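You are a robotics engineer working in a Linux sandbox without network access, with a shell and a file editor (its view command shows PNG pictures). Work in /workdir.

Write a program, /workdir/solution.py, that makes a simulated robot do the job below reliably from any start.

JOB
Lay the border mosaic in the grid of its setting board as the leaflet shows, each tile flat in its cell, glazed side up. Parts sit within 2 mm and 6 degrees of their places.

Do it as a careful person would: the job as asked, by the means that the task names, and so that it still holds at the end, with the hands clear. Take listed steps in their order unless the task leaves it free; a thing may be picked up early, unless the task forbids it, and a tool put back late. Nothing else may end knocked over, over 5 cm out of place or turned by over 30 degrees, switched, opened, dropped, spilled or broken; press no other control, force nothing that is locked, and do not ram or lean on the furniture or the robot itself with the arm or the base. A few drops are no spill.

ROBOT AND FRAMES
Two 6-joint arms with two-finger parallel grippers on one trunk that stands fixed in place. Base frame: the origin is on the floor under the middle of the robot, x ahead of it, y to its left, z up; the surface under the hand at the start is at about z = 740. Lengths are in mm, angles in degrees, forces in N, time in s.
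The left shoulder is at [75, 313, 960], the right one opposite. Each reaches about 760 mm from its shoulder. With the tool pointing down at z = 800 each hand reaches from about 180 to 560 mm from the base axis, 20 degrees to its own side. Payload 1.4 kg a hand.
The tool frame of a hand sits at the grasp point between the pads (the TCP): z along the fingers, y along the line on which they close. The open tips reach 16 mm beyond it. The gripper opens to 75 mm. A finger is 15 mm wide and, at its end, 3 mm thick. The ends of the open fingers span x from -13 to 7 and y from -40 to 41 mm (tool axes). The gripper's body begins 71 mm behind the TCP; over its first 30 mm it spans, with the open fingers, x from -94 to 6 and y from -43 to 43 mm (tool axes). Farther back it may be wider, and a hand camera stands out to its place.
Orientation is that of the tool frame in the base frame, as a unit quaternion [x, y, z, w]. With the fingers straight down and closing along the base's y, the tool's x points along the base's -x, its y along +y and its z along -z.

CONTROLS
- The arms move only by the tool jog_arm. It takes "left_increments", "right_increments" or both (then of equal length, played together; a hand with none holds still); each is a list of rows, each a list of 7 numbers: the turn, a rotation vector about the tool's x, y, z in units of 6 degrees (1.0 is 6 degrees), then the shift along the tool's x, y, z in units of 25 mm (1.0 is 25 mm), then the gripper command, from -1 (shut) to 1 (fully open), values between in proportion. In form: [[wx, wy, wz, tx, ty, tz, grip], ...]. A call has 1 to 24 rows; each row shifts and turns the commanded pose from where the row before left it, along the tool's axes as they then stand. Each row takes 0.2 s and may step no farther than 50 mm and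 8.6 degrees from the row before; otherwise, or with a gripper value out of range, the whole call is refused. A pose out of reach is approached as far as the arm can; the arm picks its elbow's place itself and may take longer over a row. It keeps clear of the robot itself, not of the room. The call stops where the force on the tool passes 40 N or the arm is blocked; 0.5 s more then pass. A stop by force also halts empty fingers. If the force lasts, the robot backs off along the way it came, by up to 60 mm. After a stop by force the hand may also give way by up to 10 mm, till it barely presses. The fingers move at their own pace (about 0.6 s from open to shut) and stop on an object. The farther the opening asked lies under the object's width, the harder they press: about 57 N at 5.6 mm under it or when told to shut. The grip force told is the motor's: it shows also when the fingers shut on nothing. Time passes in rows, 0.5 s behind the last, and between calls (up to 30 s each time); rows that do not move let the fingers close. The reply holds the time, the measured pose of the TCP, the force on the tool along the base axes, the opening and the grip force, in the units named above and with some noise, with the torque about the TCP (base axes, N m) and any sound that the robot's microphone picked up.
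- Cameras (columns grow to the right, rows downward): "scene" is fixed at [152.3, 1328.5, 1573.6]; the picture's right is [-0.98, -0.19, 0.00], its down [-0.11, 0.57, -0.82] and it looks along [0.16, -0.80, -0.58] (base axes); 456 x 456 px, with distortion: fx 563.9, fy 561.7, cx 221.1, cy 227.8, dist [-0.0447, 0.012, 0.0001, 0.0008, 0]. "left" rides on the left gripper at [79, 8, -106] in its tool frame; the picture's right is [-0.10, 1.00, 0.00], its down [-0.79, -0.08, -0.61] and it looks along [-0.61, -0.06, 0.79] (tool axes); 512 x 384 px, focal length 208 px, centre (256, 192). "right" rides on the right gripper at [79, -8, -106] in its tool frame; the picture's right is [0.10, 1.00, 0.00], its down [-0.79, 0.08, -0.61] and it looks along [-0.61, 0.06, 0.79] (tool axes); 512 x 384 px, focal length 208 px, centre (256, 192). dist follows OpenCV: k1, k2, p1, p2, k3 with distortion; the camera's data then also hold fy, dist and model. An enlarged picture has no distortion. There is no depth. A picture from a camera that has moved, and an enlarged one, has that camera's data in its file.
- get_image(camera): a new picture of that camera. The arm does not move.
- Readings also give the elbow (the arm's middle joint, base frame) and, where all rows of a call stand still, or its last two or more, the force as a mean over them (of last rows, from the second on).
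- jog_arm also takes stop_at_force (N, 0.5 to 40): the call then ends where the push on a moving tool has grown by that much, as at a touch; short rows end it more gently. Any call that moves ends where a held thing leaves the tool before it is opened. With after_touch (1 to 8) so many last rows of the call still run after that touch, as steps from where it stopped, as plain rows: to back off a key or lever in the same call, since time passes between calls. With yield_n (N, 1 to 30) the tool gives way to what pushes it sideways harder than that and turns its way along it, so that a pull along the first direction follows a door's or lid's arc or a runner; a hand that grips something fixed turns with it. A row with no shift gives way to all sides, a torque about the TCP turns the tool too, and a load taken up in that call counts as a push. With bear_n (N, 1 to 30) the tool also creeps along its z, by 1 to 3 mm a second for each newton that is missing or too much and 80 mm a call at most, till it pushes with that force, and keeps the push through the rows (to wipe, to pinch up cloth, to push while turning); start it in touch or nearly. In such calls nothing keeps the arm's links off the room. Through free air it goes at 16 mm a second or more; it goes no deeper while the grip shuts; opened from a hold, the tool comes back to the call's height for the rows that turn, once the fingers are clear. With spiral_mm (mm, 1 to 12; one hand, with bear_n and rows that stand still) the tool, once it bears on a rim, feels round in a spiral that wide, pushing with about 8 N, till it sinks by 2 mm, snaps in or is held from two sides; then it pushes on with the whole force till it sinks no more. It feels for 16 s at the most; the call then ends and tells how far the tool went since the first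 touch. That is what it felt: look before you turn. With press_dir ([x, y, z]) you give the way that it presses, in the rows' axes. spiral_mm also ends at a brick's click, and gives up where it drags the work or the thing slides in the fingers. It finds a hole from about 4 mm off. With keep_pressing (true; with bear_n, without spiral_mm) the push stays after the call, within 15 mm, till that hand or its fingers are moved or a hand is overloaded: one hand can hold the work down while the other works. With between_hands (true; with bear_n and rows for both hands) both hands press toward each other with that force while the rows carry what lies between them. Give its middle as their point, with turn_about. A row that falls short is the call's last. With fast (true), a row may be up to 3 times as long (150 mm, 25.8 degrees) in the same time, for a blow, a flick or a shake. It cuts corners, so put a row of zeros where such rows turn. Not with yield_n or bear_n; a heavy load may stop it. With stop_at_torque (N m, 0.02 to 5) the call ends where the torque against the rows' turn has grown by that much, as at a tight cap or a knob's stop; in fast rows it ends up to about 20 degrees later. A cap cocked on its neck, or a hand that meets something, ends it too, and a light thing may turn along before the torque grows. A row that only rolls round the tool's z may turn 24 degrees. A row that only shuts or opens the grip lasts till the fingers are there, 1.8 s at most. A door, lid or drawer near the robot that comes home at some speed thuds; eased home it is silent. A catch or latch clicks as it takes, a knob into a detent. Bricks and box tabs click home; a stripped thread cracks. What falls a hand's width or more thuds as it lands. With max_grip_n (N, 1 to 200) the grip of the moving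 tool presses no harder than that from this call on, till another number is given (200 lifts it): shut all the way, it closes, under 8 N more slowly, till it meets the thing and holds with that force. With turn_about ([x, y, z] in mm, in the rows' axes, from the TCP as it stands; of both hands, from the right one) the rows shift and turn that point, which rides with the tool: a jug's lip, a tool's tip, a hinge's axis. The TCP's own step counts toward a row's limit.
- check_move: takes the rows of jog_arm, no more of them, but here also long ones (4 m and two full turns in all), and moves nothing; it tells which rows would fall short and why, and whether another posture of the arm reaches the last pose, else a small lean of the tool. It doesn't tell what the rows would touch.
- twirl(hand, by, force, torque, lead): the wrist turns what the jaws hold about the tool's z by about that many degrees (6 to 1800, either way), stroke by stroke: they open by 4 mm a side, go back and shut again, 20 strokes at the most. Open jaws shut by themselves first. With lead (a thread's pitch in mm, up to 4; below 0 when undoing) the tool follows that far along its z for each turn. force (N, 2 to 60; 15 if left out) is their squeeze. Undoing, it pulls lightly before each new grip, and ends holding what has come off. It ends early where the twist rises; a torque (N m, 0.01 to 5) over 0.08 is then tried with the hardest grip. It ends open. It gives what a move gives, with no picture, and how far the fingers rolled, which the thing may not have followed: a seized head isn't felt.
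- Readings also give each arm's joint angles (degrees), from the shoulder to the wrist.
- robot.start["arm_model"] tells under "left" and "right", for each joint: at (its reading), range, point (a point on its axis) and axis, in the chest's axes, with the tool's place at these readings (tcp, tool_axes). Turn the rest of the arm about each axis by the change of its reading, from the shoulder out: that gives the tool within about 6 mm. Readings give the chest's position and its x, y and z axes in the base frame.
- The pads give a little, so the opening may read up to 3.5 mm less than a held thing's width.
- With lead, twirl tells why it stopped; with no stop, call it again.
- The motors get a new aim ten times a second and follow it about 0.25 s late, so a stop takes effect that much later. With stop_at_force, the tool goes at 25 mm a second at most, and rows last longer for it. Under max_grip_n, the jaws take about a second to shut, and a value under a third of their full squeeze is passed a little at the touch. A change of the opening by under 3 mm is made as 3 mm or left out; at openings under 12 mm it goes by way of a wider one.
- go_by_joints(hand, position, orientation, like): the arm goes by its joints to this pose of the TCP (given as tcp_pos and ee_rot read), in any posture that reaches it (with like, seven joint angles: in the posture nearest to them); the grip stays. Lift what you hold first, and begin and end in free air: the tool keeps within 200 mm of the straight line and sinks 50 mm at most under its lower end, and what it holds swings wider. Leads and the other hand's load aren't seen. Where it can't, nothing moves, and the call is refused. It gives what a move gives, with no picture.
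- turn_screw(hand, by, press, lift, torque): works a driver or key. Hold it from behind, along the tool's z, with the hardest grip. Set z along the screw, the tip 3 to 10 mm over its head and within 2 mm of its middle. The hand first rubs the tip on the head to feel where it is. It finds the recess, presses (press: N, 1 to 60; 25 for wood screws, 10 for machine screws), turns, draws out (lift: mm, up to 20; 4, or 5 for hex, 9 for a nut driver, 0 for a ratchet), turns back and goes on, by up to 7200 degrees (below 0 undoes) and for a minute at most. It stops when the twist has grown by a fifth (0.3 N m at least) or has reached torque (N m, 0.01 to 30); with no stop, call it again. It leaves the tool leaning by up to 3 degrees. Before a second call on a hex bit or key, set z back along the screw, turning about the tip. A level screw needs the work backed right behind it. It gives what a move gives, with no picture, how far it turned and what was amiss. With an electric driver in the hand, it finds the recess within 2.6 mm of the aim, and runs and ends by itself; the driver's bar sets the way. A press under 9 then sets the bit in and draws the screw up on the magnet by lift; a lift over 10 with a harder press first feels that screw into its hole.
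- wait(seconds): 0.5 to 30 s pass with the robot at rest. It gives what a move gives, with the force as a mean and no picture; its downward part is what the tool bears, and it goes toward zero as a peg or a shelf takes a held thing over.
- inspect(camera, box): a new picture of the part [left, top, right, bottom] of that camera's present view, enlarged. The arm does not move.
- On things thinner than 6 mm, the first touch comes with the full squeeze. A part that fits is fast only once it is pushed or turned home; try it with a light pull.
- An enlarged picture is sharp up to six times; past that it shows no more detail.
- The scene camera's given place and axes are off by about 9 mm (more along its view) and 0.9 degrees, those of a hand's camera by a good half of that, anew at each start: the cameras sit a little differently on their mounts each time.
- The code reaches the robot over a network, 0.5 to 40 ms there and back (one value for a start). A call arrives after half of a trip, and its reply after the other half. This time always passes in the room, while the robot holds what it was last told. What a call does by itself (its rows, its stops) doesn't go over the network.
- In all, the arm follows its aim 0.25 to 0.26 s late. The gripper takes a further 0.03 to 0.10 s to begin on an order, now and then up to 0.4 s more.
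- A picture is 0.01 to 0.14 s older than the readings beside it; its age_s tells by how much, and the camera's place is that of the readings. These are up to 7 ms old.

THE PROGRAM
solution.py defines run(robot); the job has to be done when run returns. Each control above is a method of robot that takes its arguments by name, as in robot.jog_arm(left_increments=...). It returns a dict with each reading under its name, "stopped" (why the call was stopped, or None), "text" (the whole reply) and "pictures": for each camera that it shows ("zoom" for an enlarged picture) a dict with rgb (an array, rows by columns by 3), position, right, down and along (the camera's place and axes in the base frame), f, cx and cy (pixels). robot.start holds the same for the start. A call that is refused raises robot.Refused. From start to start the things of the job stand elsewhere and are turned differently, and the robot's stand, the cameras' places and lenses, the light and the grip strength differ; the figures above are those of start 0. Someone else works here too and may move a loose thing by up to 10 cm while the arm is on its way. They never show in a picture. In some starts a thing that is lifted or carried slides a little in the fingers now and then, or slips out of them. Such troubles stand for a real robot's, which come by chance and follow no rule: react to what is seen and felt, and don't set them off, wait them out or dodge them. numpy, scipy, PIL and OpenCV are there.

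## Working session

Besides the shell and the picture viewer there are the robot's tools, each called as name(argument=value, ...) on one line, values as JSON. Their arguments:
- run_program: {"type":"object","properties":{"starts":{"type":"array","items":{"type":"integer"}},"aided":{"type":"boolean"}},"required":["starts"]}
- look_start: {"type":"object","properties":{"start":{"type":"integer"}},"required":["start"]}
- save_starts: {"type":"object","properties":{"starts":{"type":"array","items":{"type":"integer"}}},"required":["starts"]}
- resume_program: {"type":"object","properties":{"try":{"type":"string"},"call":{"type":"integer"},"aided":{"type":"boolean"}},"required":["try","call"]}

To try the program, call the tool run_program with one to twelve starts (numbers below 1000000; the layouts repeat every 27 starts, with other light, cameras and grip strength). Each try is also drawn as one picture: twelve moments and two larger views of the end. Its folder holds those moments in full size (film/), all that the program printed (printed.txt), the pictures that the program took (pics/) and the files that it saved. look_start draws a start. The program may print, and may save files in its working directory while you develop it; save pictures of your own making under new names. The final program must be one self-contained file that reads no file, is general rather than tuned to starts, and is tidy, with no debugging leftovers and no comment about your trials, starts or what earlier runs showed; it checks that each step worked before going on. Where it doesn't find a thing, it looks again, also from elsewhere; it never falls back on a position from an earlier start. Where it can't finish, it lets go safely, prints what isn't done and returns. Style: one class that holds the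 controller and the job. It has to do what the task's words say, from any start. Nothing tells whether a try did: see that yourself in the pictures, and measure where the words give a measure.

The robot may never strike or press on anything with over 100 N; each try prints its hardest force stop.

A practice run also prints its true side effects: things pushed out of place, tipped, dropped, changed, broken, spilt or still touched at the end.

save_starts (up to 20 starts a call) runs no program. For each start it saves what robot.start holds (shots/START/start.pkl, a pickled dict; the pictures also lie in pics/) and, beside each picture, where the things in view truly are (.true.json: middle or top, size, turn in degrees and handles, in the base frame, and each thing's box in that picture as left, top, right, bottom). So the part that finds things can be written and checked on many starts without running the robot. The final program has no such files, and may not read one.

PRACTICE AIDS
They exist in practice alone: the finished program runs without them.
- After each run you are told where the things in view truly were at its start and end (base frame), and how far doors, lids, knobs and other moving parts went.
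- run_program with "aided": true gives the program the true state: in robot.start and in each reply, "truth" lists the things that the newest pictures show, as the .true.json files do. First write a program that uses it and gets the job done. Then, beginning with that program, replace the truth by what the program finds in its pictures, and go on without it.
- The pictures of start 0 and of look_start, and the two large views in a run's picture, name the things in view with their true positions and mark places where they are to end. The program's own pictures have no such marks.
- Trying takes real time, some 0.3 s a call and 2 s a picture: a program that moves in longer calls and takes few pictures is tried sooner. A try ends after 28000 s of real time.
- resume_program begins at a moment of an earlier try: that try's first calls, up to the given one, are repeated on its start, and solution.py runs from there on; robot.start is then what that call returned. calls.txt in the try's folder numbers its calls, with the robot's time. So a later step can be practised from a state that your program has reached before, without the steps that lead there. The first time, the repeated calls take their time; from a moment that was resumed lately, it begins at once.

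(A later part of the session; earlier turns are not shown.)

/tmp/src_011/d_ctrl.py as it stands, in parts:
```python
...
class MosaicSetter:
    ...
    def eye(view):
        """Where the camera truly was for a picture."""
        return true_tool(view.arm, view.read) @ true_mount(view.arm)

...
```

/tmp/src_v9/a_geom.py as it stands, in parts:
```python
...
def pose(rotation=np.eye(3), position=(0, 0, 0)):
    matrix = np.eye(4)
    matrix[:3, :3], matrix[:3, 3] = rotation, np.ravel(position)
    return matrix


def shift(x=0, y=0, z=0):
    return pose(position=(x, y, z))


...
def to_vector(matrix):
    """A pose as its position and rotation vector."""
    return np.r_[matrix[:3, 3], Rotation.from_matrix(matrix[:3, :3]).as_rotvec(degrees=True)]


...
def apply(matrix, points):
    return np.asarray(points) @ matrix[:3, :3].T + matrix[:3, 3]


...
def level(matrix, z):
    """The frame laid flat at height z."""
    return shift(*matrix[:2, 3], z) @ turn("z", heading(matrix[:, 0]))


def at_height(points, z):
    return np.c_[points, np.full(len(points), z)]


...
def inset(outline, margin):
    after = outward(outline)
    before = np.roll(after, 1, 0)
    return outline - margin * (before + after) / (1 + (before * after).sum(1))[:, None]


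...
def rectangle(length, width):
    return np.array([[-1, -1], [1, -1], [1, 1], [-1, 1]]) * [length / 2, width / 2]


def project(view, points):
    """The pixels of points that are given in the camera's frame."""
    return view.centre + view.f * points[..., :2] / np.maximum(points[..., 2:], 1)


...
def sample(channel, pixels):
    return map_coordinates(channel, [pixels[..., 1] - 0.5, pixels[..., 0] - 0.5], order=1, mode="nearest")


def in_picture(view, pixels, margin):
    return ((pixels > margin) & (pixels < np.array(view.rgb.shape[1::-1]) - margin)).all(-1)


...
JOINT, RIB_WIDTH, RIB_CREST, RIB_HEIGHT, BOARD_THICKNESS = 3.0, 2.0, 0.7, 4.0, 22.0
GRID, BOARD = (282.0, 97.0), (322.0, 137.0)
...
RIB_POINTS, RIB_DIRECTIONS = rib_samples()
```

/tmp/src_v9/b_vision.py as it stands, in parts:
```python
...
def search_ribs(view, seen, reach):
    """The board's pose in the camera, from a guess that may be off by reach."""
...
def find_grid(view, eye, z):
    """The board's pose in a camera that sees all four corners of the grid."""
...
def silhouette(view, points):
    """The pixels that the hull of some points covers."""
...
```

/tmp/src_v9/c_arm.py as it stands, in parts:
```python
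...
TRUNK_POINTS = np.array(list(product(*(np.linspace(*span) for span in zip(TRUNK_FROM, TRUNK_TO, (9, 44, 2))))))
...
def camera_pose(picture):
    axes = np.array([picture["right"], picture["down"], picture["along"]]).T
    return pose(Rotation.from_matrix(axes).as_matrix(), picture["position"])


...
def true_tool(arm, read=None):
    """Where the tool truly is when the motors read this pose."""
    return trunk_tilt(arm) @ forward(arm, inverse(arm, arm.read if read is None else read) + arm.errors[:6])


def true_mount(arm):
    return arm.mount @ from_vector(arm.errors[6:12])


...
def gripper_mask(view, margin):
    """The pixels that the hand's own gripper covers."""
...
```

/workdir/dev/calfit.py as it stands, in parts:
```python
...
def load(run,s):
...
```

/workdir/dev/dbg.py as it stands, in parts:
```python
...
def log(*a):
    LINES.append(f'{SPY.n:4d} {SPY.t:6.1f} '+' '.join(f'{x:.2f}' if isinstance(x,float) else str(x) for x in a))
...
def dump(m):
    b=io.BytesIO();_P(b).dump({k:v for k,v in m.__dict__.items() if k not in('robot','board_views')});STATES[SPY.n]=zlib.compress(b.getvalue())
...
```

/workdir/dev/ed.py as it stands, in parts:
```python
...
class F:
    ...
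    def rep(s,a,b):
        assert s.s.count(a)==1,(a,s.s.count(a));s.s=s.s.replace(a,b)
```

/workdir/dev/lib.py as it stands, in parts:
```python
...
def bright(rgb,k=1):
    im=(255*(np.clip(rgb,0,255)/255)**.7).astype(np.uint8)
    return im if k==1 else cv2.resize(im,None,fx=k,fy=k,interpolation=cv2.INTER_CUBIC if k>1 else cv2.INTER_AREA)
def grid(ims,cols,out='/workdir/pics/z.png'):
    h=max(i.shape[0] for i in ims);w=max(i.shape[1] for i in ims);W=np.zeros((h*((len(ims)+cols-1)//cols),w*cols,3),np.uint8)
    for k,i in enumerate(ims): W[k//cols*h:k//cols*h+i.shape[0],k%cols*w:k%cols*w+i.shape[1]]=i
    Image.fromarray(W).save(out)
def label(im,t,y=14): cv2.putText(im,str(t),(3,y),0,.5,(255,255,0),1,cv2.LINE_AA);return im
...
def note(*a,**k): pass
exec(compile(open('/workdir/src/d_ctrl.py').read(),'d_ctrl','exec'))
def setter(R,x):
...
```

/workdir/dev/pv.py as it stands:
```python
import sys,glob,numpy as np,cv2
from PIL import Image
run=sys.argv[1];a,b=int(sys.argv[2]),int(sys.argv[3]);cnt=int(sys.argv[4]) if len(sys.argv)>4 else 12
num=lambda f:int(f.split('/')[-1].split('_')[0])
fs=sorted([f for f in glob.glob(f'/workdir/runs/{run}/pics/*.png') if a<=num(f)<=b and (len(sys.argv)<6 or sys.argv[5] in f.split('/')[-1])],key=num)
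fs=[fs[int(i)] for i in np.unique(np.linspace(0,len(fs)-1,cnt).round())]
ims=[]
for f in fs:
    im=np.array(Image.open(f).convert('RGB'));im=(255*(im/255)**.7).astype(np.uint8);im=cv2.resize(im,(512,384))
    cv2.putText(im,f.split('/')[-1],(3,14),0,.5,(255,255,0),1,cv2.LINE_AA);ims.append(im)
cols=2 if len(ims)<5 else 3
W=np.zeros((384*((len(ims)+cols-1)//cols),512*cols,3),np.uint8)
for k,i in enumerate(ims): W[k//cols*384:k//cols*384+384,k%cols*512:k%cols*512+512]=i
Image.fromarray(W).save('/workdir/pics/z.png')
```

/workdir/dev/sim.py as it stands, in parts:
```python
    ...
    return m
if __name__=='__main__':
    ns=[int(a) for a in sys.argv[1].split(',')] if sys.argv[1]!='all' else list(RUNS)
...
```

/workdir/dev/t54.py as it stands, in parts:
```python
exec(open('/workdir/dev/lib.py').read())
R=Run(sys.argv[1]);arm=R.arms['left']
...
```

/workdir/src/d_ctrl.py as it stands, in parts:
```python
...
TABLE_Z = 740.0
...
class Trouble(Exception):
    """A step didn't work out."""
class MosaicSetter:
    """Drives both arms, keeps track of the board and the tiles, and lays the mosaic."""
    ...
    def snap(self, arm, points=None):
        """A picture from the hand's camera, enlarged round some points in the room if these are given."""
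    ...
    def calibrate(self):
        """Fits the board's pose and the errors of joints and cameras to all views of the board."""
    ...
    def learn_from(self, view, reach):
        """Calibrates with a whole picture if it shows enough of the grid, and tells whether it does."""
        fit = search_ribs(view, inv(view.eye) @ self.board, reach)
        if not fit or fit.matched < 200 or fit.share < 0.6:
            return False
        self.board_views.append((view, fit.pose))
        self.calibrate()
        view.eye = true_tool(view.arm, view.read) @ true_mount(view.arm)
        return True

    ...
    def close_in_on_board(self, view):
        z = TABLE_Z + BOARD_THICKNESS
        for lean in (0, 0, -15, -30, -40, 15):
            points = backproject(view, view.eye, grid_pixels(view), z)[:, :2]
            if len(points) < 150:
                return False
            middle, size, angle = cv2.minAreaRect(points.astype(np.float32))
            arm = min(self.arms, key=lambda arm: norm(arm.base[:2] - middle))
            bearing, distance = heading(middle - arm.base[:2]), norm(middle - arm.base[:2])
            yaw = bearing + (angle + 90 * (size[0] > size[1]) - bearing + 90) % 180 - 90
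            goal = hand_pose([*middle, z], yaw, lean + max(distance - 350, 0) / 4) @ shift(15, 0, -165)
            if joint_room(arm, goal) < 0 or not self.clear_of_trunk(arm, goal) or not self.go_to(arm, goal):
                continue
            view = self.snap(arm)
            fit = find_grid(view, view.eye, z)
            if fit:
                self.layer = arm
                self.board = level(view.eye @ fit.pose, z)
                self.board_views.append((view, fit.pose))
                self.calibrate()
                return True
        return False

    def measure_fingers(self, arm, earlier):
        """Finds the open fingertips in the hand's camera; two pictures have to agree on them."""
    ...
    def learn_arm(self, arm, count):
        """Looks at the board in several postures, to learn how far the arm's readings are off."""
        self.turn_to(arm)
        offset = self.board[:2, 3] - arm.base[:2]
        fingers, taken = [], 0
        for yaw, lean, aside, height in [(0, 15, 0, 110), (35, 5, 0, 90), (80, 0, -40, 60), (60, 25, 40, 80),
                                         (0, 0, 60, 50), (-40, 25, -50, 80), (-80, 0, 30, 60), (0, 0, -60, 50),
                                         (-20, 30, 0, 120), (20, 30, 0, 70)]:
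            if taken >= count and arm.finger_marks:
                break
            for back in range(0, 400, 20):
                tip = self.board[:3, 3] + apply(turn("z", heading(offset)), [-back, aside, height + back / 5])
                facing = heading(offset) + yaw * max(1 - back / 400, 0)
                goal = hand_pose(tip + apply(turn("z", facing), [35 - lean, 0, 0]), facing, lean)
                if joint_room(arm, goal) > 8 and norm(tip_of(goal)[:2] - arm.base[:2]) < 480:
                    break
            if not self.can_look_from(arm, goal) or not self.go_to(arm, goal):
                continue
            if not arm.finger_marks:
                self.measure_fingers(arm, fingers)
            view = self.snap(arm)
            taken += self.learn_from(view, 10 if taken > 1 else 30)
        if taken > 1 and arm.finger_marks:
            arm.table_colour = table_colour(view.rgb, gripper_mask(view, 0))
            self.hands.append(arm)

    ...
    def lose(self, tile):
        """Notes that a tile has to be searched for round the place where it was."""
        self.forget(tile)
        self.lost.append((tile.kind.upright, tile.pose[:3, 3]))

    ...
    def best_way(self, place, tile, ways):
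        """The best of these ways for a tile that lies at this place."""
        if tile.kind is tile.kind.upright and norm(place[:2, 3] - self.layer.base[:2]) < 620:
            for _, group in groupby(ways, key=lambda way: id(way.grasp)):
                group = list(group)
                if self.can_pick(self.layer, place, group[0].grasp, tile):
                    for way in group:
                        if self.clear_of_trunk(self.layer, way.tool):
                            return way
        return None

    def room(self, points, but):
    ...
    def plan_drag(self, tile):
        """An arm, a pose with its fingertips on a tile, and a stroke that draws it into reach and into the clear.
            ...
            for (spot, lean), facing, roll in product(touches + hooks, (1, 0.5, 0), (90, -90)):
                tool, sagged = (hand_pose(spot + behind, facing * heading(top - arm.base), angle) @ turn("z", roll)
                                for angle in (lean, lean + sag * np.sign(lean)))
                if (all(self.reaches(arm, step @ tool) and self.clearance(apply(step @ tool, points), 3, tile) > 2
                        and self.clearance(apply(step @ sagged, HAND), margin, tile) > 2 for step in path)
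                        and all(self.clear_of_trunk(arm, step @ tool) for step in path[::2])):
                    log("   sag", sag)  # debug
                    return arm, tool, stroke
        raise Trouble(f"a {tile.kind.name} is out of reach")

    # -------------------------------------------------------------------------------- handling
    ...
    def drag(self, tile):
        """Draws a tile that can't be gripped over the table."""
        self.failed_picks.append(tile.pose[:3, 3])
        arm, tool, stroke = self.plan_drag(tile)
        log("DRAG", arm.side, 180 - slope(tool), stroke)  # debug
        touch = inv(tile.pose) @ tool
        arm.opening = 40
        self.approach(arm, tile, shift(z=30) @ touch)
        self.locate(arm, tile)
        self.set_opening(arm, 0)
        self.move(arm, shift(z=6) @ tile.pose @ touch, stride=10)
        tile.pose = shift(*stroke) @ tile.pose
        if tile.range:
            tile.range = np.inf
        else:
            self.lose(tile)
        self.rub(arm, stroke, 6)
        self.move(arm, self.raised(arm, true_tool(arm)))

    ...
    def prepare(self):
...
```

```bash
cd /workdir && cat > dev/t60.py <<'EOF'
exec(open('/workdir/dev/lib.py').read())
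def pics(run):
    num=lambda f:int(f.split('/')[-1].split('_')[0])
    return [(num(f),f) for f in sorted(glob.glob(f'/workdir/runs/{run}/pics/*.png'),key=num) if num(f)]
def load_view(m,arm,f):
    c=json.load(open(f[:-4]+'.json'));c['rgb']=np.array(Image.open(f).convert('RGB'))
    v=Record(arm=arm,rgb=c['rgb'].astype(np.float32),f=c['f'],width=arm.width,centre=np.array([c['cx'],c['cy']]),read=camera_pose(c)@inv(arm.mount))
    arm.read=v.read
    v.eye=true_tool(arm,v.read)@true_mount(arm);v.blocked=gripper_mask(v,2 if v.f<215 else .5)|silhouette(v,TRUNK_POINTS);return v
def replay(run,s,first,last,verbose=True):
    m=MosaicSetter(Record(start=pickle.load(open(f'/workdir/shots/{s}/start.pkl','rb'))));P=[p for p in pics(run) if first<=p[0]<=last]
    A={a.side:a for a in m.arms};fing={'left':[],'right':[]};taken=Counter();out=[]
    for i,(n,f) in enumerate(P):
        zoom='zoom' in f;side=(P[i+1][1] if zoom else f).split('_')[-1][:-4];arm=A[side];v=load_view(m,arm,f)
        if m.board is None:
            z=TABLE_Z+BOARD_THICKNESS;fit=find_grid(v,v.eye,z);m.layer=arm;m.board=level(v.eye@fit.pose,z);m.board_views.append((v,fit.pose));m.calibrate();continue
        if zoom:
            m.snap=lambda *a:v;m.measure_fingers(arm,fing[side]);continue
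        reach=10 if taken[side]>1 else 30
        fit=search_ribs(v,inv(v.eye)@m.board,reach)
        guess=inv(v.eye)@m.board
        ok=m.learn_from(v,reach);taken[side]+=ok;out.append((n,v,guess,fit))
        if verbose: print(n,side,ok,fit and (fit.matched,round(fit.share,2),to_vector(inv(guess)@fit.pose)),len(RIB_POINTS),round(norm(guess[:3,3])),bool(arm.finger_marks))
    return m,out
if __name__=='__main__':
    m,out=replay(sys.argv[1],sys.argv[2],int(sys.argv[3]),int(sys.argv[4]))
    print(m.arms[0].errors,m.arms[1].errors,to_vector(m.board))
    ims=[]
    for n,v,g,fit in out:
        if v.arm.side=='left': continue
        p=project(v,apply(g,RIB_POINTS));c=(p.min(0)+p.max(0))/2;x,y=np.clip(c-[85,64],0,[512-170,384-128]).astype(int)
        im=bright(v.rgb[y:y+128,x:x+170],3)
        for S,col in((g,(0,0,255)),(fit and fit.pose,(255,255,0))):
            if S is not None:
                for q in project(v,apply(S,RIB_POINTS)): cv2.circle(im,tuple(int(t) for t in (q-[x,y])*3),0,col,1)
        ims.append(label(im,n))
    grid(ims,3)
EOF
python3 dev/t60.py 030_start15 15 8 80
```

```text
13 left True (np.int64(599), np.float64(0.97), array([-4.34,  0.65, -0.02, -0.07,  0.11,  0.23])) 726 225 False
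17 left True (np.int64(661), np.float64(0.98), array([-0.41,  0.77, -1.07,  0.2 , -0.13,  0.01])) 726 211 True
21 left True (np.int64(539), np.float64(0.85), array([ 0.1 , -0.41, -0.13,  0.18, -0.44, -0.05])) 726 195 True
24 left True (np.int64(434), np.float64(0.96), array([ 1.18,  1.41,  0.62,  0.64, -0.11, -0.25])) 726 170 True
28 left True (np.int64(617), np.float64(0.97), array([-0.7 , -1.01,  0.05, -0.  ,  0.28,  0.07])) 726 184 True
32 left True (np.int64(403), np.float64(0.94), array([ 2.18, -0.23,  0.45, -0.03, -0.04, -0.19])) 726 175 True
35 left True (np.int64(512), np.float64(0.89), array([ 0.46, -0.93,  0.71,  0.05,  0.55, -0.23])) 726 191 True
39 left True (np.int64(560), np.float64(0.96), array([-0.52, -0.77,  0.29, -0.08,  0.  ,  0.09])) 726 179 True
46 right False (np.int64(416), np.float64(0.57), array([-16.37,   2.81,  14.87,   2.27,   1.65,   0.12])) 726 364 False
50 right False (np.int64(360), np.float64(0.5), array([-18.6 ,  -0.32,  14.27,   1.86,   1.73,   0.54])) 726 372 False
55 right False (np.int64(293), np.float64(0.4), array([-15.31,   0.89,  13.32,   1.86,   1.46,   0.26])) 726 347 False
59 right True (np.int64(454), np.float64(0.63), array([-18.22,  -0.45,  16.82,   1.74,   1.9 ,   0.22])) 726 334 True
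63 right False (np.int64(353), np.float64(0.49), array([ 0.58, -0.65,  0.12,  0.15, -0.1 ,  0.23])) 726 342 True
66 right False (np.int64(430), np.float64(0.59), array([ 3.92,  1.41, -2.2 ,  0.52, -0.62, -0.29])) 726 347 True
70 right False (np.int64(402), np.float64(0.55), array([ 1.81, -1.54, -1.01,  0.24, -0.42,  0.1 ])) 726 328 True
73 right False (np.int64(386), np.float64(0.53), array([ 4.01, -0.91, -1.07, -0.27, -0.27, -0.12])) 726 346 True
77 right False (np.int64(395), np.float64(0.54), array([ 3.5 ,  3.32, -0.8 ,  0.55, -0.58, -0.43])) 726 379 True
80 right False (np.int64(370), np.float64(0.51), array([ 2.77,  2.85, -0.9 ,  0.4 , -0.19, -0.36])) 726 347 True
[-0.18  0.91  0.29 -0.68 -0.87  2.08 -0.84 -5.68  4.53 -0.76  0.34  0.19 -0.06 -0.97] [-1.52  1.13  0.35  2.01  0.39  0.98  0.88 -1.71  1.58 -0.02  0.1   0.1  -0.03 -0.94] [459.26 194.33 762.62  -0.    -0.   -90.19]
```

View /workdir/pics/z.png

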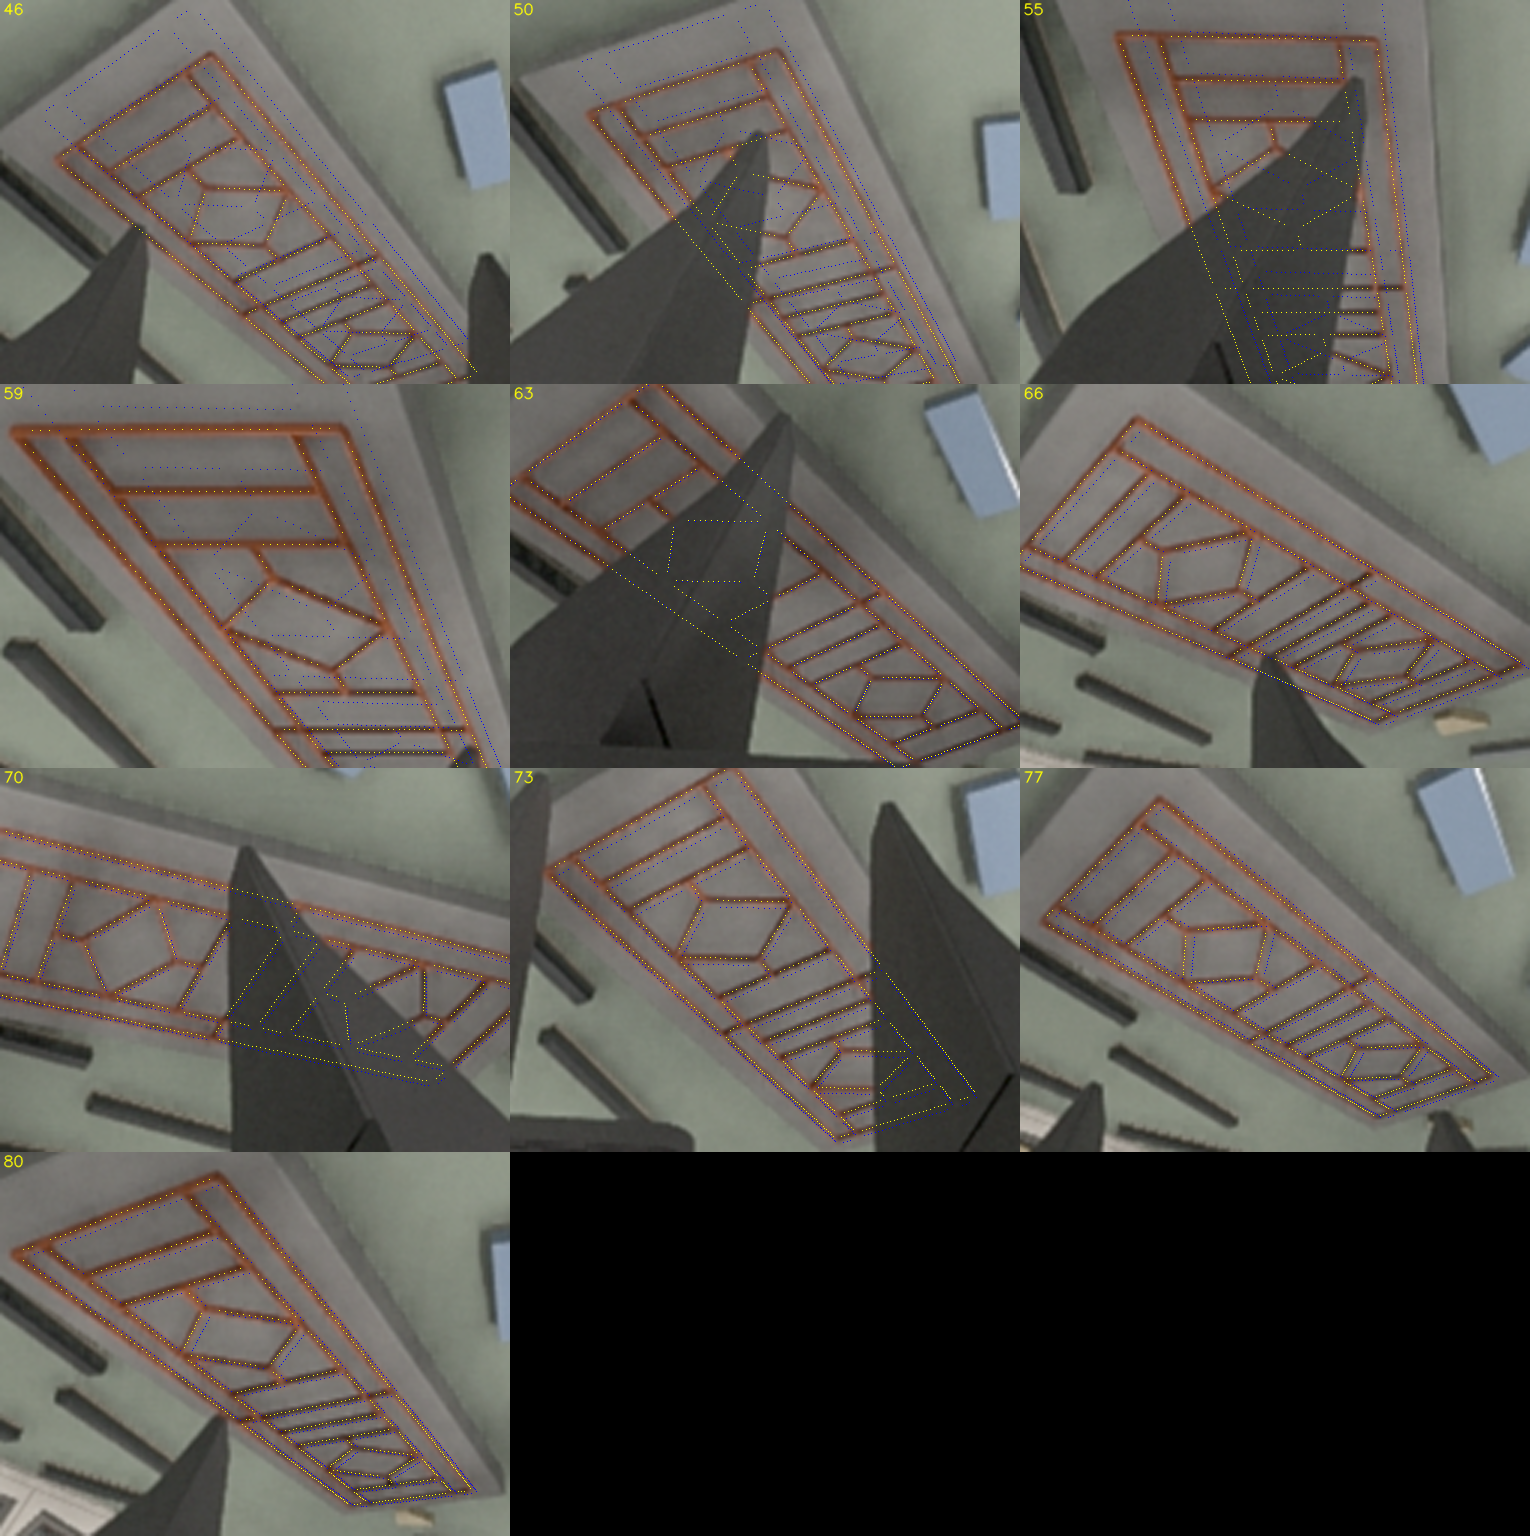

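```bash
cd /workdir && cat > dev/t61.py <<'EOF'
__name__='x';exec(open('/workdir/dev/t60.py').read())
rng=np.random.default_rng(0)
def ratio(v,fit):
    p=project(v,apply(fit.pose,RIB_POINTS));return fit.matched/max((in_picture(v,p,6)&(sample(v.blocked,p)==0)).sum(),1)
for run,s,a,b in (('030_start15',15,8,80),):
    m,out=replay(run,s,a,b,False)
    for n,v,g,fit in out:
        w=[]
        for k in range(8):
            d=rng.normal(size=3);d=d/norm(d)*rng.uniform(25,60)
            f=search_ribs(v,fit.pose@shift(*d),10)
            if f and norm(to_vector(inv(fit.pose)@f.pose))>4: w.append((round(float(ratio(v,f)),2),int(f.matched)))
        print(n,v.arm.side,fit.matched,round(ratio(v,fit),2),sorted(w)[::-1][:4])
EOF
OMP_NUM_THREADS=1 python3 dev/t61.py
python3 - <<'EOF'
import json,glob,numpy as np
for s in range(16):
    T={}
    for f in glob.glob(f'/workdir/shots/{s}/pics/*.true.json'):
        d=json.load(open(f));d=d['things'] if isinstance(d,dict) else d
        for t in d: T[(t['name'],tuple(t['centre']))]=t
    P=np.array([k[1][:2] for k in T if 'tile' in k[0]]);b=[(k[1],T[k]['yaw']) for k in T if 'board' in k[0]]
    dl=np.linalg.norm(P-[60,300],axis=1);dr=np.linalg.norm(P-[60,-300],axis=1)
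    print(s,len(P),b,int(dl.max()),int(np.minimum(dl,dr).max()))
EOF
```

```text
13 left 599 0.97 [(0.58, 346), (0.49, 272), (0.34, 205), (0.32, 187)]
17 left 661 0.98 [(0.33, 241), (0.33, 231), (0.31, 221), (0.3, 186)]
21 left 539 1.0 [(0.32, 128), (0.31, 182), (0.26, 112), (0.23, 124)]
24 left 434 0.96 [(0.53, 265), (0.36, 161), (0.34, 136), (0.32, 142)]
28 left 617 0.97 [(0.33, 218), (0.32, 225), (0.3, 160), (0.27, 176)]
32 left 403 0.94 [(0.4, 218), (0.37, 149), (0.36, 140), (0.36, 140)]
35 left 512 0.89 [(0.32, 193), (0.32, 144), (0.31, 158), (0.29, 146)]
39 left 560 0.98 [(0.58, 353), (0.48, 249), (0.4, 261), (0.3, 192)]
46 right 416 0.6 [(0.42, 281), (0.28, 190), (0.27, 192), (0.22, 134)]
50 right 360 0.92 [(0.74, 245), (0.72, 183), (0.4, 219), (0.28, 158)]
55 right 293 1.64 [(1.8, 162), (1.07, 94), (0.96, 109), (0.78, 214)]
59 right 454 0.87 [(0.61, 344), (0.61, 344), (0.39, 206), (0.29, 179)]
63 right 353 1.54 [(1.48, 263), (1.13, 118), (1.01, 276), (0.92, 180)]
66 right 430 0.63 [(0.42, 286), (0.38, 262), (0.2, 132), (0.14, 100)]
70 right 402 0.93 [(0.6, 265), (0.57, 256), (0.57, 256), (0.34, 153)]
73 right 386 1.11 [(0.72, 278), (0.61, 252), (0.54, 125), (0.44, 161)]
77 right 395 0.54 [(0.38, 276), (0.36, 254), (0.23, 169), (0.23, 168)]
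80 right 370 0.51 [(0.41, 293), (0.32, 231), (0.18, 130), (0.12, 83)]
0 16 [] 627 627
1 16 [] 843 648
2 16 [] 703 660
3 16 [] 724 671
4 16 [] 851 548
5 16 [] 726 589
6 16 [] 637 614
7 16 [] 741 618
8 16 [] 685 685
9 16 [] 758 561
10 16 [] 600 600
11 16 [] 729 604
12 16 [] 752 688
13 16 [] 727 584
14 16 [] 690 521
15 16 [] 683 646
```

```bash
cd /workdir && cat > /tmp/a.py <<'EOF'
__name__='x';exec(open('/workdir/dev/t60.py').read())
m,out=replay('030_start15',15,8,80,False);ims=[]
for n,v,g,fit in out:
    if n in(55,63,73,39):
        im=bright(v.rgb);im[v.blocked>0,2]=200;ims.append(label(im,n))
grid(ims,2)
EOF
python3 /tmp/a.py
```

```text
(no output)
```

View /workdir/pics/z.png

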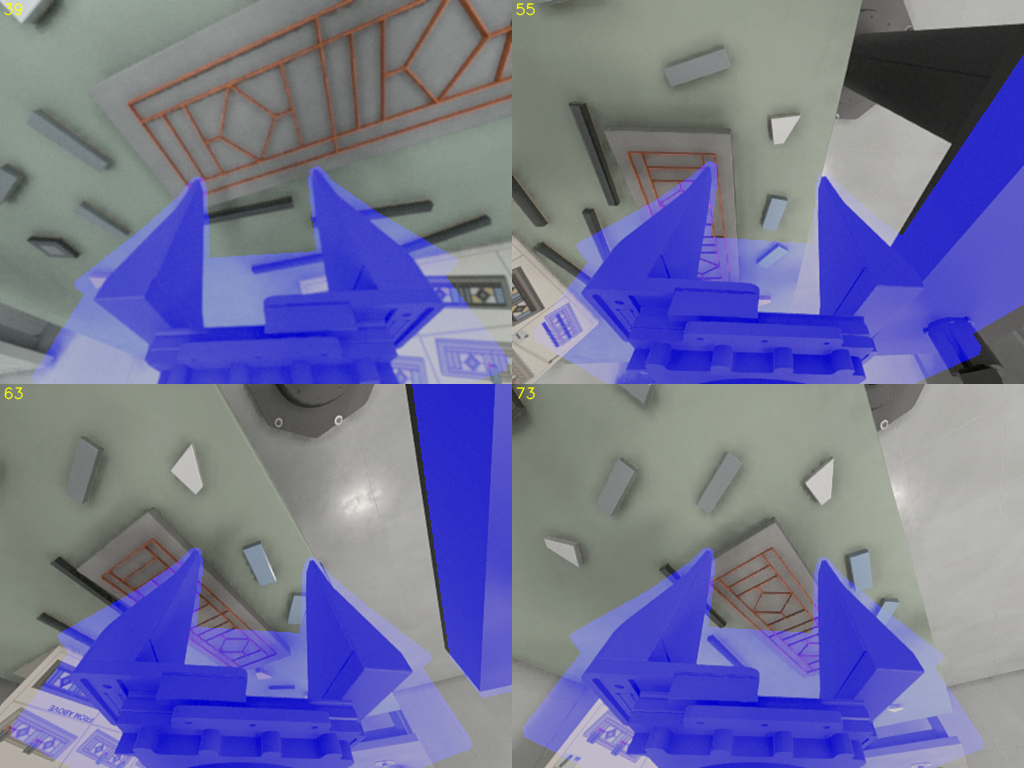

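```bash
cd /workdir && python3 - <<'EOF'
exec(open('dev/ed.py').read())
with F('src/d_ctrl.py') as f:
    f.rep('''        """Calibrates with a whole picture if it shows enough of the grid, and tells whether it does."""
        fit = search_ribs(view, inv(view.eye) @ self.board, reach)
''','''        """Calibrates with a picture if it shows enough of the grid, and tells whether it does."""
        fit = search_ribs(view, inv(view.eye) @ self.board, reach)
        log("   grid", view.arm.side, float(view.f), fit and (fit.matched, round(float(fit.share), 2), to_vector(inv(inv(view.eye) @ self.board) @ fit.pose)))  # debug
''')
    f.rep('''        """Looks at the board in several postures, to learn how far the arm's readings are off."""
''','''        """Looks at the board in several postures, to learn how far the arm's readings are off.

        The arm that is farther from the board takes enlarged pictures of it.
        """
''')
    f.rep('''        fingers, taken = [], 0
''','''        section = None if arm is self.layer else apply(self.board, at_height(inset(rectangle(*GRID), -35), 0))
        fingers, taken = [], 0
''')
    f.rep('''            view = self.snap(arm)
            taken += self.learn_from(view, 10 if taken > 1 else 30)
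        if taken > 1 and arm.finger_marks:
''','''            taken += self.learn_from(self.snap(arm, section), 10 if taken > 1 else 30)
        if taken and arm.finger_marks:
            view = self.snap(arm)
''')
    f.rep('''        raise Trouble(f"a {tile.kind.name} is out of reach")
''','''        return None
''')
    f.rep('''        arm, tool, stroke = self.plan_drag(tile)
''','''        plan = self.plan_drag(tile)
        if not plan:
            self.lose(tile)
            raise Trouble(f"a {tile.kind.name} seems to be out of reach")
        arm, tool, stroke = plan
''')
EOF
cat > dev/e31.py <<'EOF'
def main(robot):
    m=MosaicSetter(robot);m.prepare();dump(m)
    log('hands',[a.side for a in m.hands],[a.table_colour for a in m.hands])
    for l in LINES:
        if 'right' in l or 'calib' in l or 'survey' in l or 'hands' in l: print(l[:260])
    for t in m.tiles: log('tile',t.kind.name,t.pose[:3,3],t.range)
EOF
./build.sh dev/e31.py
```

```text
(no output)
```

run_program(starts=[42,54,35,34], aided=true)

```text
start 42: the program ran to its end; ended at 39 s after 34 calls; force stops 0; side effects: none; picture: runs/032_start42/film.png
truly, at the start (base frame, mm): wide bar tile middle [333.0, 167.0, 745.0], turned -12.0 degrees; lozenge tile middle [527.0, -183.0, 745.0], turned 117.0 degrees; narrow bar tile middle [489.0, 509.0, 745.0], turned 58.0 degrees; narrow bar tile middle [420.0, -26.0, 745.0], turned 108.0 degrees; corner tile middle [326.0, 33.0, 745.0], turned -171.0 degrees; corner tile middle [634.0, -71.0, 745.0], turned 38.0 degrees; corner tile middle [342.0, 442.0, 745.0], turned -96.0 degrees; corner tile middle [484.0, 420.0, 745.0], turned -19.0 degrees; pencil tile middle [682.0, 122.0, 747.0], turned 88.0 degrees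; pencil tile middle [557.0, 80.0, 747.0], turned 84.0 degrees; wide bar tile middle [331.0, 272.0, 745.0], turned 143.0 degrees; lozenge tile middle [558.0, 605.0, 745.0], turned 22.0 degrees; narrow bar tile middle [511.0, -81.0, 745.0], turned -78.0 degrees; narrow bar tile middle [431.0, -140.0, 745.0], turned 18.0 degrees; corner tile middle [439.0, 578.0, 745.0], turned -56.0 degrees; corner tile middle [404.0, 686.0, 745.0], turned -66.0 degrees
truly, at the end (base frame, mm): wide bar tile middle [333.0, 167.0, 745.0], turned -12.0 degrees; lozenge tile middle [527.0, -183.0, 745.0], turned 117.0 degrees; narrow bar tile middle [489.0, 509.0, 745.0], turned 58.0 degrees; narrow bar tile middle [420.0, -26.0, 745.0], turned 108.0 degrees; corner tile middle [326.0, 33.0, 745.0], turned -171.0 degrees; corner tile middle [634.0, -71.0, 745.0], turned 38.0 degrees; corner tile middle [342.0, 442.0, 745.0], turned -96.0 degrees; corner tile middle [484.0, 420.0, 745.0], turned -19.0 degrees; pencil tile middle [682.0, 122.0, 747.0], turned 88.0 degrees; pencil tile middle [557.0, 80.0, 747.0], turned 84.0 degrees; wide bar tile middle [331.0, 272.0, 745.0], turned 143.0 degrees; lozenge tile middle [558.0, 605.0, 745.0], turned 22.0 degrees; narrow bar tile middle [511.0, -81.0, 745.0], turned -78.0 degrees; narrow bar tile middle [431.0, -140.0, 745.0], turned 18.0 degrees; corner tile middle [439.0, 578.0, 745.0], turned -56.0 degrees; corner tile middle [404.0, 686.0, 745.0], turned -66.0 degrees
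Traceback (most recent call last):
  File "solution.py", line 2087, in run
    try: main(SPY)
         ~~~~^^^^^
  File "solution.py", line 2152, in main
    m=MosaicSetter(robot);m.prepare();dump(m)
                          ~~~~~~~~~^^
  File "solution.py", line 2016, in prepare
    raise Trouble(f"the {self.layer.side} hand's camera couldn't be calibrated")
<run_path>.Trouble: the left hand's camera couldn't be calibrated

calls 34 sim 38.7 real 44 cpu 5

start 54: the program ran to its end; ended at 107 s after 97 calls; force stops 0; side effects: none; picture: runs/032_start54/film.png
truly, at the start (base frame, mm): wide bar tile middle [304.0, -132.0, 745.0], turned 87.0 degrees; lozenge tile middle [479.0, -101.0, 745.0], turned -88.0 degrees; narrow bar tile middle [426.0, 580.0, 745.0], turned -11.0 degrees; narrow bar tile middle [502.0, 66.0, 745.0], turned -178.0 degrees; corner tile middle [402.0, -4.0, 745.0], turned 153.0 degrees; corner tile middle [542.0, -12.0, 745.0], turned 125.0 degrees; corner tile middle [308.0, 497.0, 745.0], turned -77.0 degrees; corner tile middle [427.0, 662.0, 745.0], turned -29.0 degrees; pencil tile middle [235.0, 115.0, 747.0], turned 118.0 degrees; pencil tile middle [467.0, 144.0, 747.0], turned -88.0 degrees; wide bar tile middle [335.0, 662.0, 745.0], turned -96.0 degrees; lozenge tile middle [657.0, 494.0, 745.0], turned -165.0 degrees; narrow bar tile middle [233.0, -39.0, 745.0], turned -52.0 degrees; narrow bar tile middle [390.0, -138.0, 745.0], turned 100.0 degrees; corner tile middle [507.0, 548.0, 745.0], turned 48.0 degrees; corner tile middle [559.0, 473.0, 745.0], turned 52.0 degrees
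truly, at the end (base frame, mm): wide bar tile middle [304.0, -132.0, 745.0], turned 87.0 degrees; narrow bar tile middle [426.0, 580.0, 745.0], turned -11.0 degrees; narrow bar tile middle [502.0, 66.0, 745.0], turned -178.0 degrees; corner tile middle [308.0, 497.0, 745.0], turned -77.0 degrees; corner tile middle [427.0, 662.0, 745.0], turned -29.0 degrees; pencil tile middle [235.0, 115.0, 747.0], turned 118.0 degrees; pencil tile middle [467.0, 144.0, 747.0], turned -88.0 degrees; wide bar tile middle [335.0, 662.0, 745.0], turned -96.0 degrees; lozenge tile middle [657.0, 494.0, 745.0], turned -165.0 degrees; narrow bar tile middle [233.0, -39.0, 745.0], turned -52.0 degrees; corner tile middle [507.0, 548.0, 745.0], turned 48.0 degrees; corner tile middle [559.0, 473.0, 745.0], turned 52.0 degrees; corner tile middle [571.0, 172.0, 745.0], turned -50.0 degrees; corner tile middle [355.0, 599.0, 745.0], turned -107.0 degrees; pencil tile middle [548.0, 325.0, 747.0], turned -120.0 degrees; pencil tile middle [468.0, 356.0, 747.0], turned -83.0 degrees
  43   46.5    grid right 428.90 (np.int64(685), 0.94, array([ 19.25, -16.58,  -5.47,  -1.78,  -1.45,   2.07]))
  48   49.9    grid right 479.20 (np.int64(611), 0.84, array([ 0.27, -3.61,  0.09, -0.12, -0.18,  0.33]))
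  52   53.4    grid right 409.20 (np.int64(391), 0.54, array([ 2.13,  0.08, -1.23, -0.11, -0.4 , -0.02]))
  56   56.4    grid right 395.00 (np.int64(562), 0.77, array([-0.5 , -2.49, -0.92, -0.4 , -0.08,  0.14]))
  60   61.0    grid right 463.90 (np.int64(388), 0.53, array([ 0.92,  0.49,  0.59, -0.04,  0.04, -0.08]))
  64   65.6    grid right 440.80 (np.int64(585), 0.81, array([ 0.2 ,  3.58, -0.07,  0.25,  0.1 , -0.23]))
  65   65.6 calibrated [-0.41  1.08 -0.07 -2.57  1.89 -2.86 -0.77 -1.93 -2.11 -0.13  0.2  -0.08 -0.17 -1.14] [ 0.28  1.18  0.02 -2.97 -1.13 -2.33  0.86  4.44  2.7   0.44 -0.27  0.01 -0.17 -1.24] [368.49 254.06 761.34   0.     0.   -89.8 ]
  68   69.5    grid right 207.80 (np.int64(181), 0.25, array([ 0.82, -2.29, -2.42, -0.28, -0.07,  0.28]))
  71   73.0    grid right 207.80 (np.int64(556), 0.77, array([ 0.53, -0.6 , -1.14,  0.07, -0.15,  0.16]))
  74   77.4    grid right 207.80 None
  77   80.1    grid right 207.80 (np.int64(92), 0.86, array([ 3.35, -0.28, -3.88,  0.02, -0.4 , -0.17]))
  97  107.3 survey [2, 4, 4, 2, 4, 4]
  97  107.3 hands ['left', 'right'] [array([0.09, 0.12, 4.54], dtype=float32), array([0.09, 0.16, 4.67], dtype=float32)]
calls 97 sim 107.3 real 125 cpu 19

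start 35: the program ran to its end; ended at 102 s after 92 calls; force stops 0; side effects: none; picture: runs/032_start35/film.png
truly, at the start (base frame, mm): wide bar tile middle [269.0, 227.0, 745.0], turned 150.0 degrees; lozenge tile middle [497.0, -110.0, 745.0], turned 23.0 degrees; narrow bar tile middle [296.0, 662.0, 745.0], turned 169.0 degrees; narrow bar tile middle [645.0, 126.0, 745.0], turned 21.0 degrees; corner tile middle [336.0, -22.0, 745.0], turned -166.0 degrees; corner tile middle [320.0, -95.0, 745.0], turned -16.0 degrees; corner tile middle [454.0, 479.0, 745.0], turned -116.0 degrees; corner tile middle [419.0, 750.0, 745.0], turned -106.0 degrees; pencil tile middle [625.0, 283.0, 747.0], turned -114.0 degrees; pencil tile middle [536.0, 215.0, 747.0], turned -91.0 degrees; wide bar tile middle [366.0, 577.0, 745.0], turned -91.0 degrees; lozenge tile middle [644.0, 659.0, 745.0], turned 46.0 degrees; narrow bar tile middle [394.0, -49.0, 745.0], turned -4.0 degrees; narrow bar tile middle [436.0, -246.0, 745.0], turned -78.0 degrees; corner tile middle [342.0, 471.0, 745.0], turned -95.0 degrees; corner tile middle [512.0, 553.0, 745.0], turned -107.0 degrees
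truly, at the end (base frame, mm): wide bar tile middle [269.0, 227.0, 745.0], turned 150.0 degrees; lozenge tile middle [497.0, -110.0, 745.0], turned 23.0 degrees; narrow bar tile middle [296.0, 662.0, 745.0], turned 169.0 degrees; narrow bar tile middle [645.0, 126.0, 745.0], turned 21.0 degrees; corner tile middle [336.0, -22.0, 745.0], turned -166.0 degrees; corner tile middle [320.0, -95.0, 745.0], turned -16.0 degrees; corner tile middle [454.0, 479.0, 745.0], turned -116.0 degrees; corner tile middle [419.0, 750.0, 745.0], turned -106.0 degrees; pencil tile middle [625.0, 283.0, 747.0], turned -114.0 degrees; pencil tile middle [536.0, 215.0, 747.0], turned -91.0 degrees; wide bar tile middle [366.0, 577.0, 745.0], turned -91.0 degrees; lozenge tile middle [644.0, 659.0, 745.0], turned 46.0 degrees; narrow bar tile middle [394.0, -49.0, 745.0], turned -4.0 degrees; narrow bar tile middle [436.0, -246.0, 745.0], turned -78.0 degrees; corner tile middle [342.0, 471.0, 745.0], turned -95.0 degrees; corner tile middle [512.0, 553.0, 745.0], turned -107.0 degrees
  44   48.1    grid right 474.90 (np.int64(646), 0.93, array([-16.7 ,  -5.99,  15.25,   0.27,   2.54,  -0.03]))
  48   51.4    grid right 474.90 (np.int64(608), 0.84, array([-0.76, -2.48, -0.08, -0.06, -0.05,  0.16]))
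  51   54.6    grid right 413.90 (np.int64(407), 0.56, array([ 2.76,  1.79, -0.74,  0.02, -0.33, -0.23]))
  55   57.5    grid right 391.10 (np.int64(554), 0.76, array([-0.94, -0.93,  1.31,  0.17,  0.06,  0.19]))
  59   61.8    grid right 472.10 (np.int64(494), 0.68, array([ 1.61,  1.36, -0.22, -0.08, -0.06, -0.3 ]))
  60   61.8 calibrated [-0.44  0.76  0.39  0.58 -0.43 -0.45  6.12 -0.38 -0.03  0.06  0.05 -0.49 -0.07 -1.09] [-0.47  1.03  0.14  1.91 -1.3   0.54 -3.5  -2.82  4.04 -0.1  -0.08  0.23 -0.04 -1.01] [403.78 245.9  763.93  -0.    -0.   -90.26]
  63   66.0    grid right 207.80 (np.int64(175), 0.24, array([-2.04, -1.39, -2.11,  0.44,  0.13,  0.16]))
  66   69.1    grid right 207.80 (np.int64(363), 0.5, array([-0.79, -0.06, -0.29,  0.38,  0.11,  0.07]))
  69   73.0    grid right 207.80 None
  72   75.6    grid right 207.80 (np.int64(126), 0.79, array([-0.22, -1.27,  1.62, -0.22,  0.75,  0.08]))
  92  102.1 survey [2, 4, 4, 2, 4, 4]
  92  102.1 hands ['left', 'right'] [array([0.14, 0.08, 4.65], dtype=float32), array([0.07, 0.14, 4.63], dtype=float32)]
calls 92 sim 102.1 real 119 cpu 18

start 34: the program ran to its end; ended at 103 s after 94 calls; force stops 0; side effects: none; picture: runs/032_start34/film.png
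truly, at the start (base frame, mm): wide bar tile middle [351.0, -249.0, 745.0], turned 93.0 degrees; lozenge tile middle [559.0, 131.0, 745.0], turned 52.0 degrees; narrow bar tile middle [612.0, 579.0, 745.0], turned -130.0 degrees; narrow bar tile middle [552.0, -154.0, 745.0], turned -29.0 degrees; corner tile middle [466.0, -321.0, 745.0], turned 134.0 degrees; corner tile middle [384.0, -7.0, 745.0], turned 93.0 degrees; corner tile middle [457.0, 413.0, 745.0], turned -100.0 degrees; corner tile middle [524.0, 621.0, 745.0], turned 172.0 degrees; pencil tile middle [572.0, 0.0, 747.0], turned 73.0 degrees; pencil tile middle [525.0, 250.0, 747.0], turned 159.0 degrees; wide bar tile middle [317.0, 459.0, 745.0], turned -169.0 degrees; lozenge tile middle [453.0, 535.0, 745.0], turned -100.0 degrees; narrow bar tile middle [308.0, -24.0, 745.0], turned -71.0 degrees; narrow bar tile middle [462.0, -132.0, 745.0], turned -163.0 degrees; corner tile middle [373.0, 637.0, 745.0], turned 3.0 degrees; corner tile middle [248.0, 528.0, 745.0], turned -169.0 degrees
truly, at the end (base frame, mm): wide bar tile middle [351.0, -249.0, 745.0], turned 93.0 degrees; narrow bar tile middle [612.0, 579.0, 745.0], turned -130.0 degrees; narrow bar tile middle [552.0, -154.0, 745.0], turned -29.0 degrees; corner tile middle [466.0, -321.0, 745.0], turned 134.0 degrees; corner tile middle [457.0, 413.0, 745.0], turned -100.0 degrees; corner tile middle [524.0, 621.0, 745.0], turned 172.0 degrees; pencil tile middle [572.0, 0.0, 747.0], turned 73.0 degrees; pencil tile middle [525.0, 250.0, 747.0], turned 159.0 degrees; wide bar tile middle [317.0, 459.0, 745.0], turned -169.0 degrees; lozenge tile middle [453.0, 535.0, 745.0], turned -100.0 degrees; narrow bar tile middle [308.0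, -24.0, 745.0], turned -71.0 degrees; narrow bar tile middle [462.0, -132.0, 745.0], turned -163.0 degrees; corner tile middle [373.0, 637.0, 745.0], turned 3.0 degrees; corner tile middle [248.0, 528.0, 745.0], turned -169.0 degrees; corner tile middle [232.0, 155.0, 745.0], turned -45.0 degrees; corner tile middle [415.0, 692.0, 745.0], turned -61.0 degrees
  43   47.1    grid right 365.60 (np.int64(692), 0.95, array([ 8.76,  6.36, -1.85,  0.42, -2.09, -0.53]))
  49   51.3    grid right 364.30 (np.int64(629), 0.87, array([-0.09, -1.1 ,  0.48, -0.05, -0.01,  0.2 ]))
  53   55.1    grid right 294.40 (np.int64(491), 0.68, array([ 0.63, -0.59,  0.37, -0.11, -0.18,  0.09]))
  58   59.5    grid right 343.90 (np.int64(540), 0.87, array([-1.54, -1.17,  0.31, -0.03,  0.25,  0.08]))
  59   59.5 calibrated [ 1.18  1.14 -0.14  0.28 -0.48  1.19 -0.63 -1.94 -7.45  0.04  0.02 -0.07 -0.14 -1.12] [ 0.18  0.62  0.48 -1.79  1.58  1.44 -1.03 -0.58  1.01 -0.05 -0.25  0.65 -0.09 -1.15] [359.17 203.5  763.12   0.     0.   -89.1 ]
  62   64.0    grid right 207.80 (np.int64(287), 0.4, array([-0.4 , -3.49, -2.49, -0.15, -0.16,  0.14]))
  65   67.2    grid right 207.80 (np.int64(639), 0.88, array([-0.57, -1.79, -1.28,  0.16, -0.07,  0.08]))
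  68   71.5    grid right 207.80 None
  71   74.2    grid right 207.80 (np.int64(137), 0.83, array([-1.22, -4.32,  1.18, -0.33,  0.29,  0.02]))
  74   77.7    grid right 207.80 None
  94  102.9 survey [2, 4, 4, 2, 4, 4]
  94  102.9 hands ['left', 'right'] [array([0.16, 0.06, 4.66], dtype=float32), array([0.24, 0.01, 4.96], dtype=float32)]
calls 94 sim 102.9 real 121 cpu 18
```

```bash
cd /workdir && cut -c1-200 runs/032_start42/log.txt | head -20; tr '\n' ';' < runs/032_start42/calls.txt; python3 dev/pv.py 032_start42 1 80 12
```

```text
  34   38.7 Traceback (most recent call last):
  File "solution.py", line 2087, in run
    try: main(SPY)
         ~~~~^^^^^
  File "solution.py", line 2152, in main
    m=MosaicSetter(robot);m.prepare();dump(m)
                          ~~~~~~~~~^^
  File "solution.py", line 2016, in prepare
    raise Trouble(f"the {self.layer.side} hand's camera couldn't be calibrated")
<run_path>.Trouble: the left hand's camera couldn't be calibrated

1 3.0 s jog_arm;2 4.1 s jog_arm;3 5.2 s wait;4 5.2 s get_image;5 7.2 s jog_arm;6 8.2 s wait;7 8.2 s get_image;8 10.2 s jog_arm;9 11.2 s wait;10 11.3 s get_image;11 13.1 s jog_arm;12 14.1 s wait;13 14.2 s get_image;14 16.0 s jog_arm;15 17.0 s wait;16 17.0 s get_image;17 17.7 s check_move;18 19.3 s jog_arm;19 20.3 s wait;20 20.3 s get_image;21 23.7 s jog_arm;22 26.1 s jog_arm;23 27.1 s wait;24 27.1 s get_image;25 29.5 s jog_arm;26 32.0 s jog_arm;27 33.1 s wait;28 33.1 s get_image;29 34.7 s jog_arm;30 35.7 s wait;31 35.7 s get_image;32 37.7 s jog_arm;33 38.7 s wait;34 38.8 s get_image;
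```

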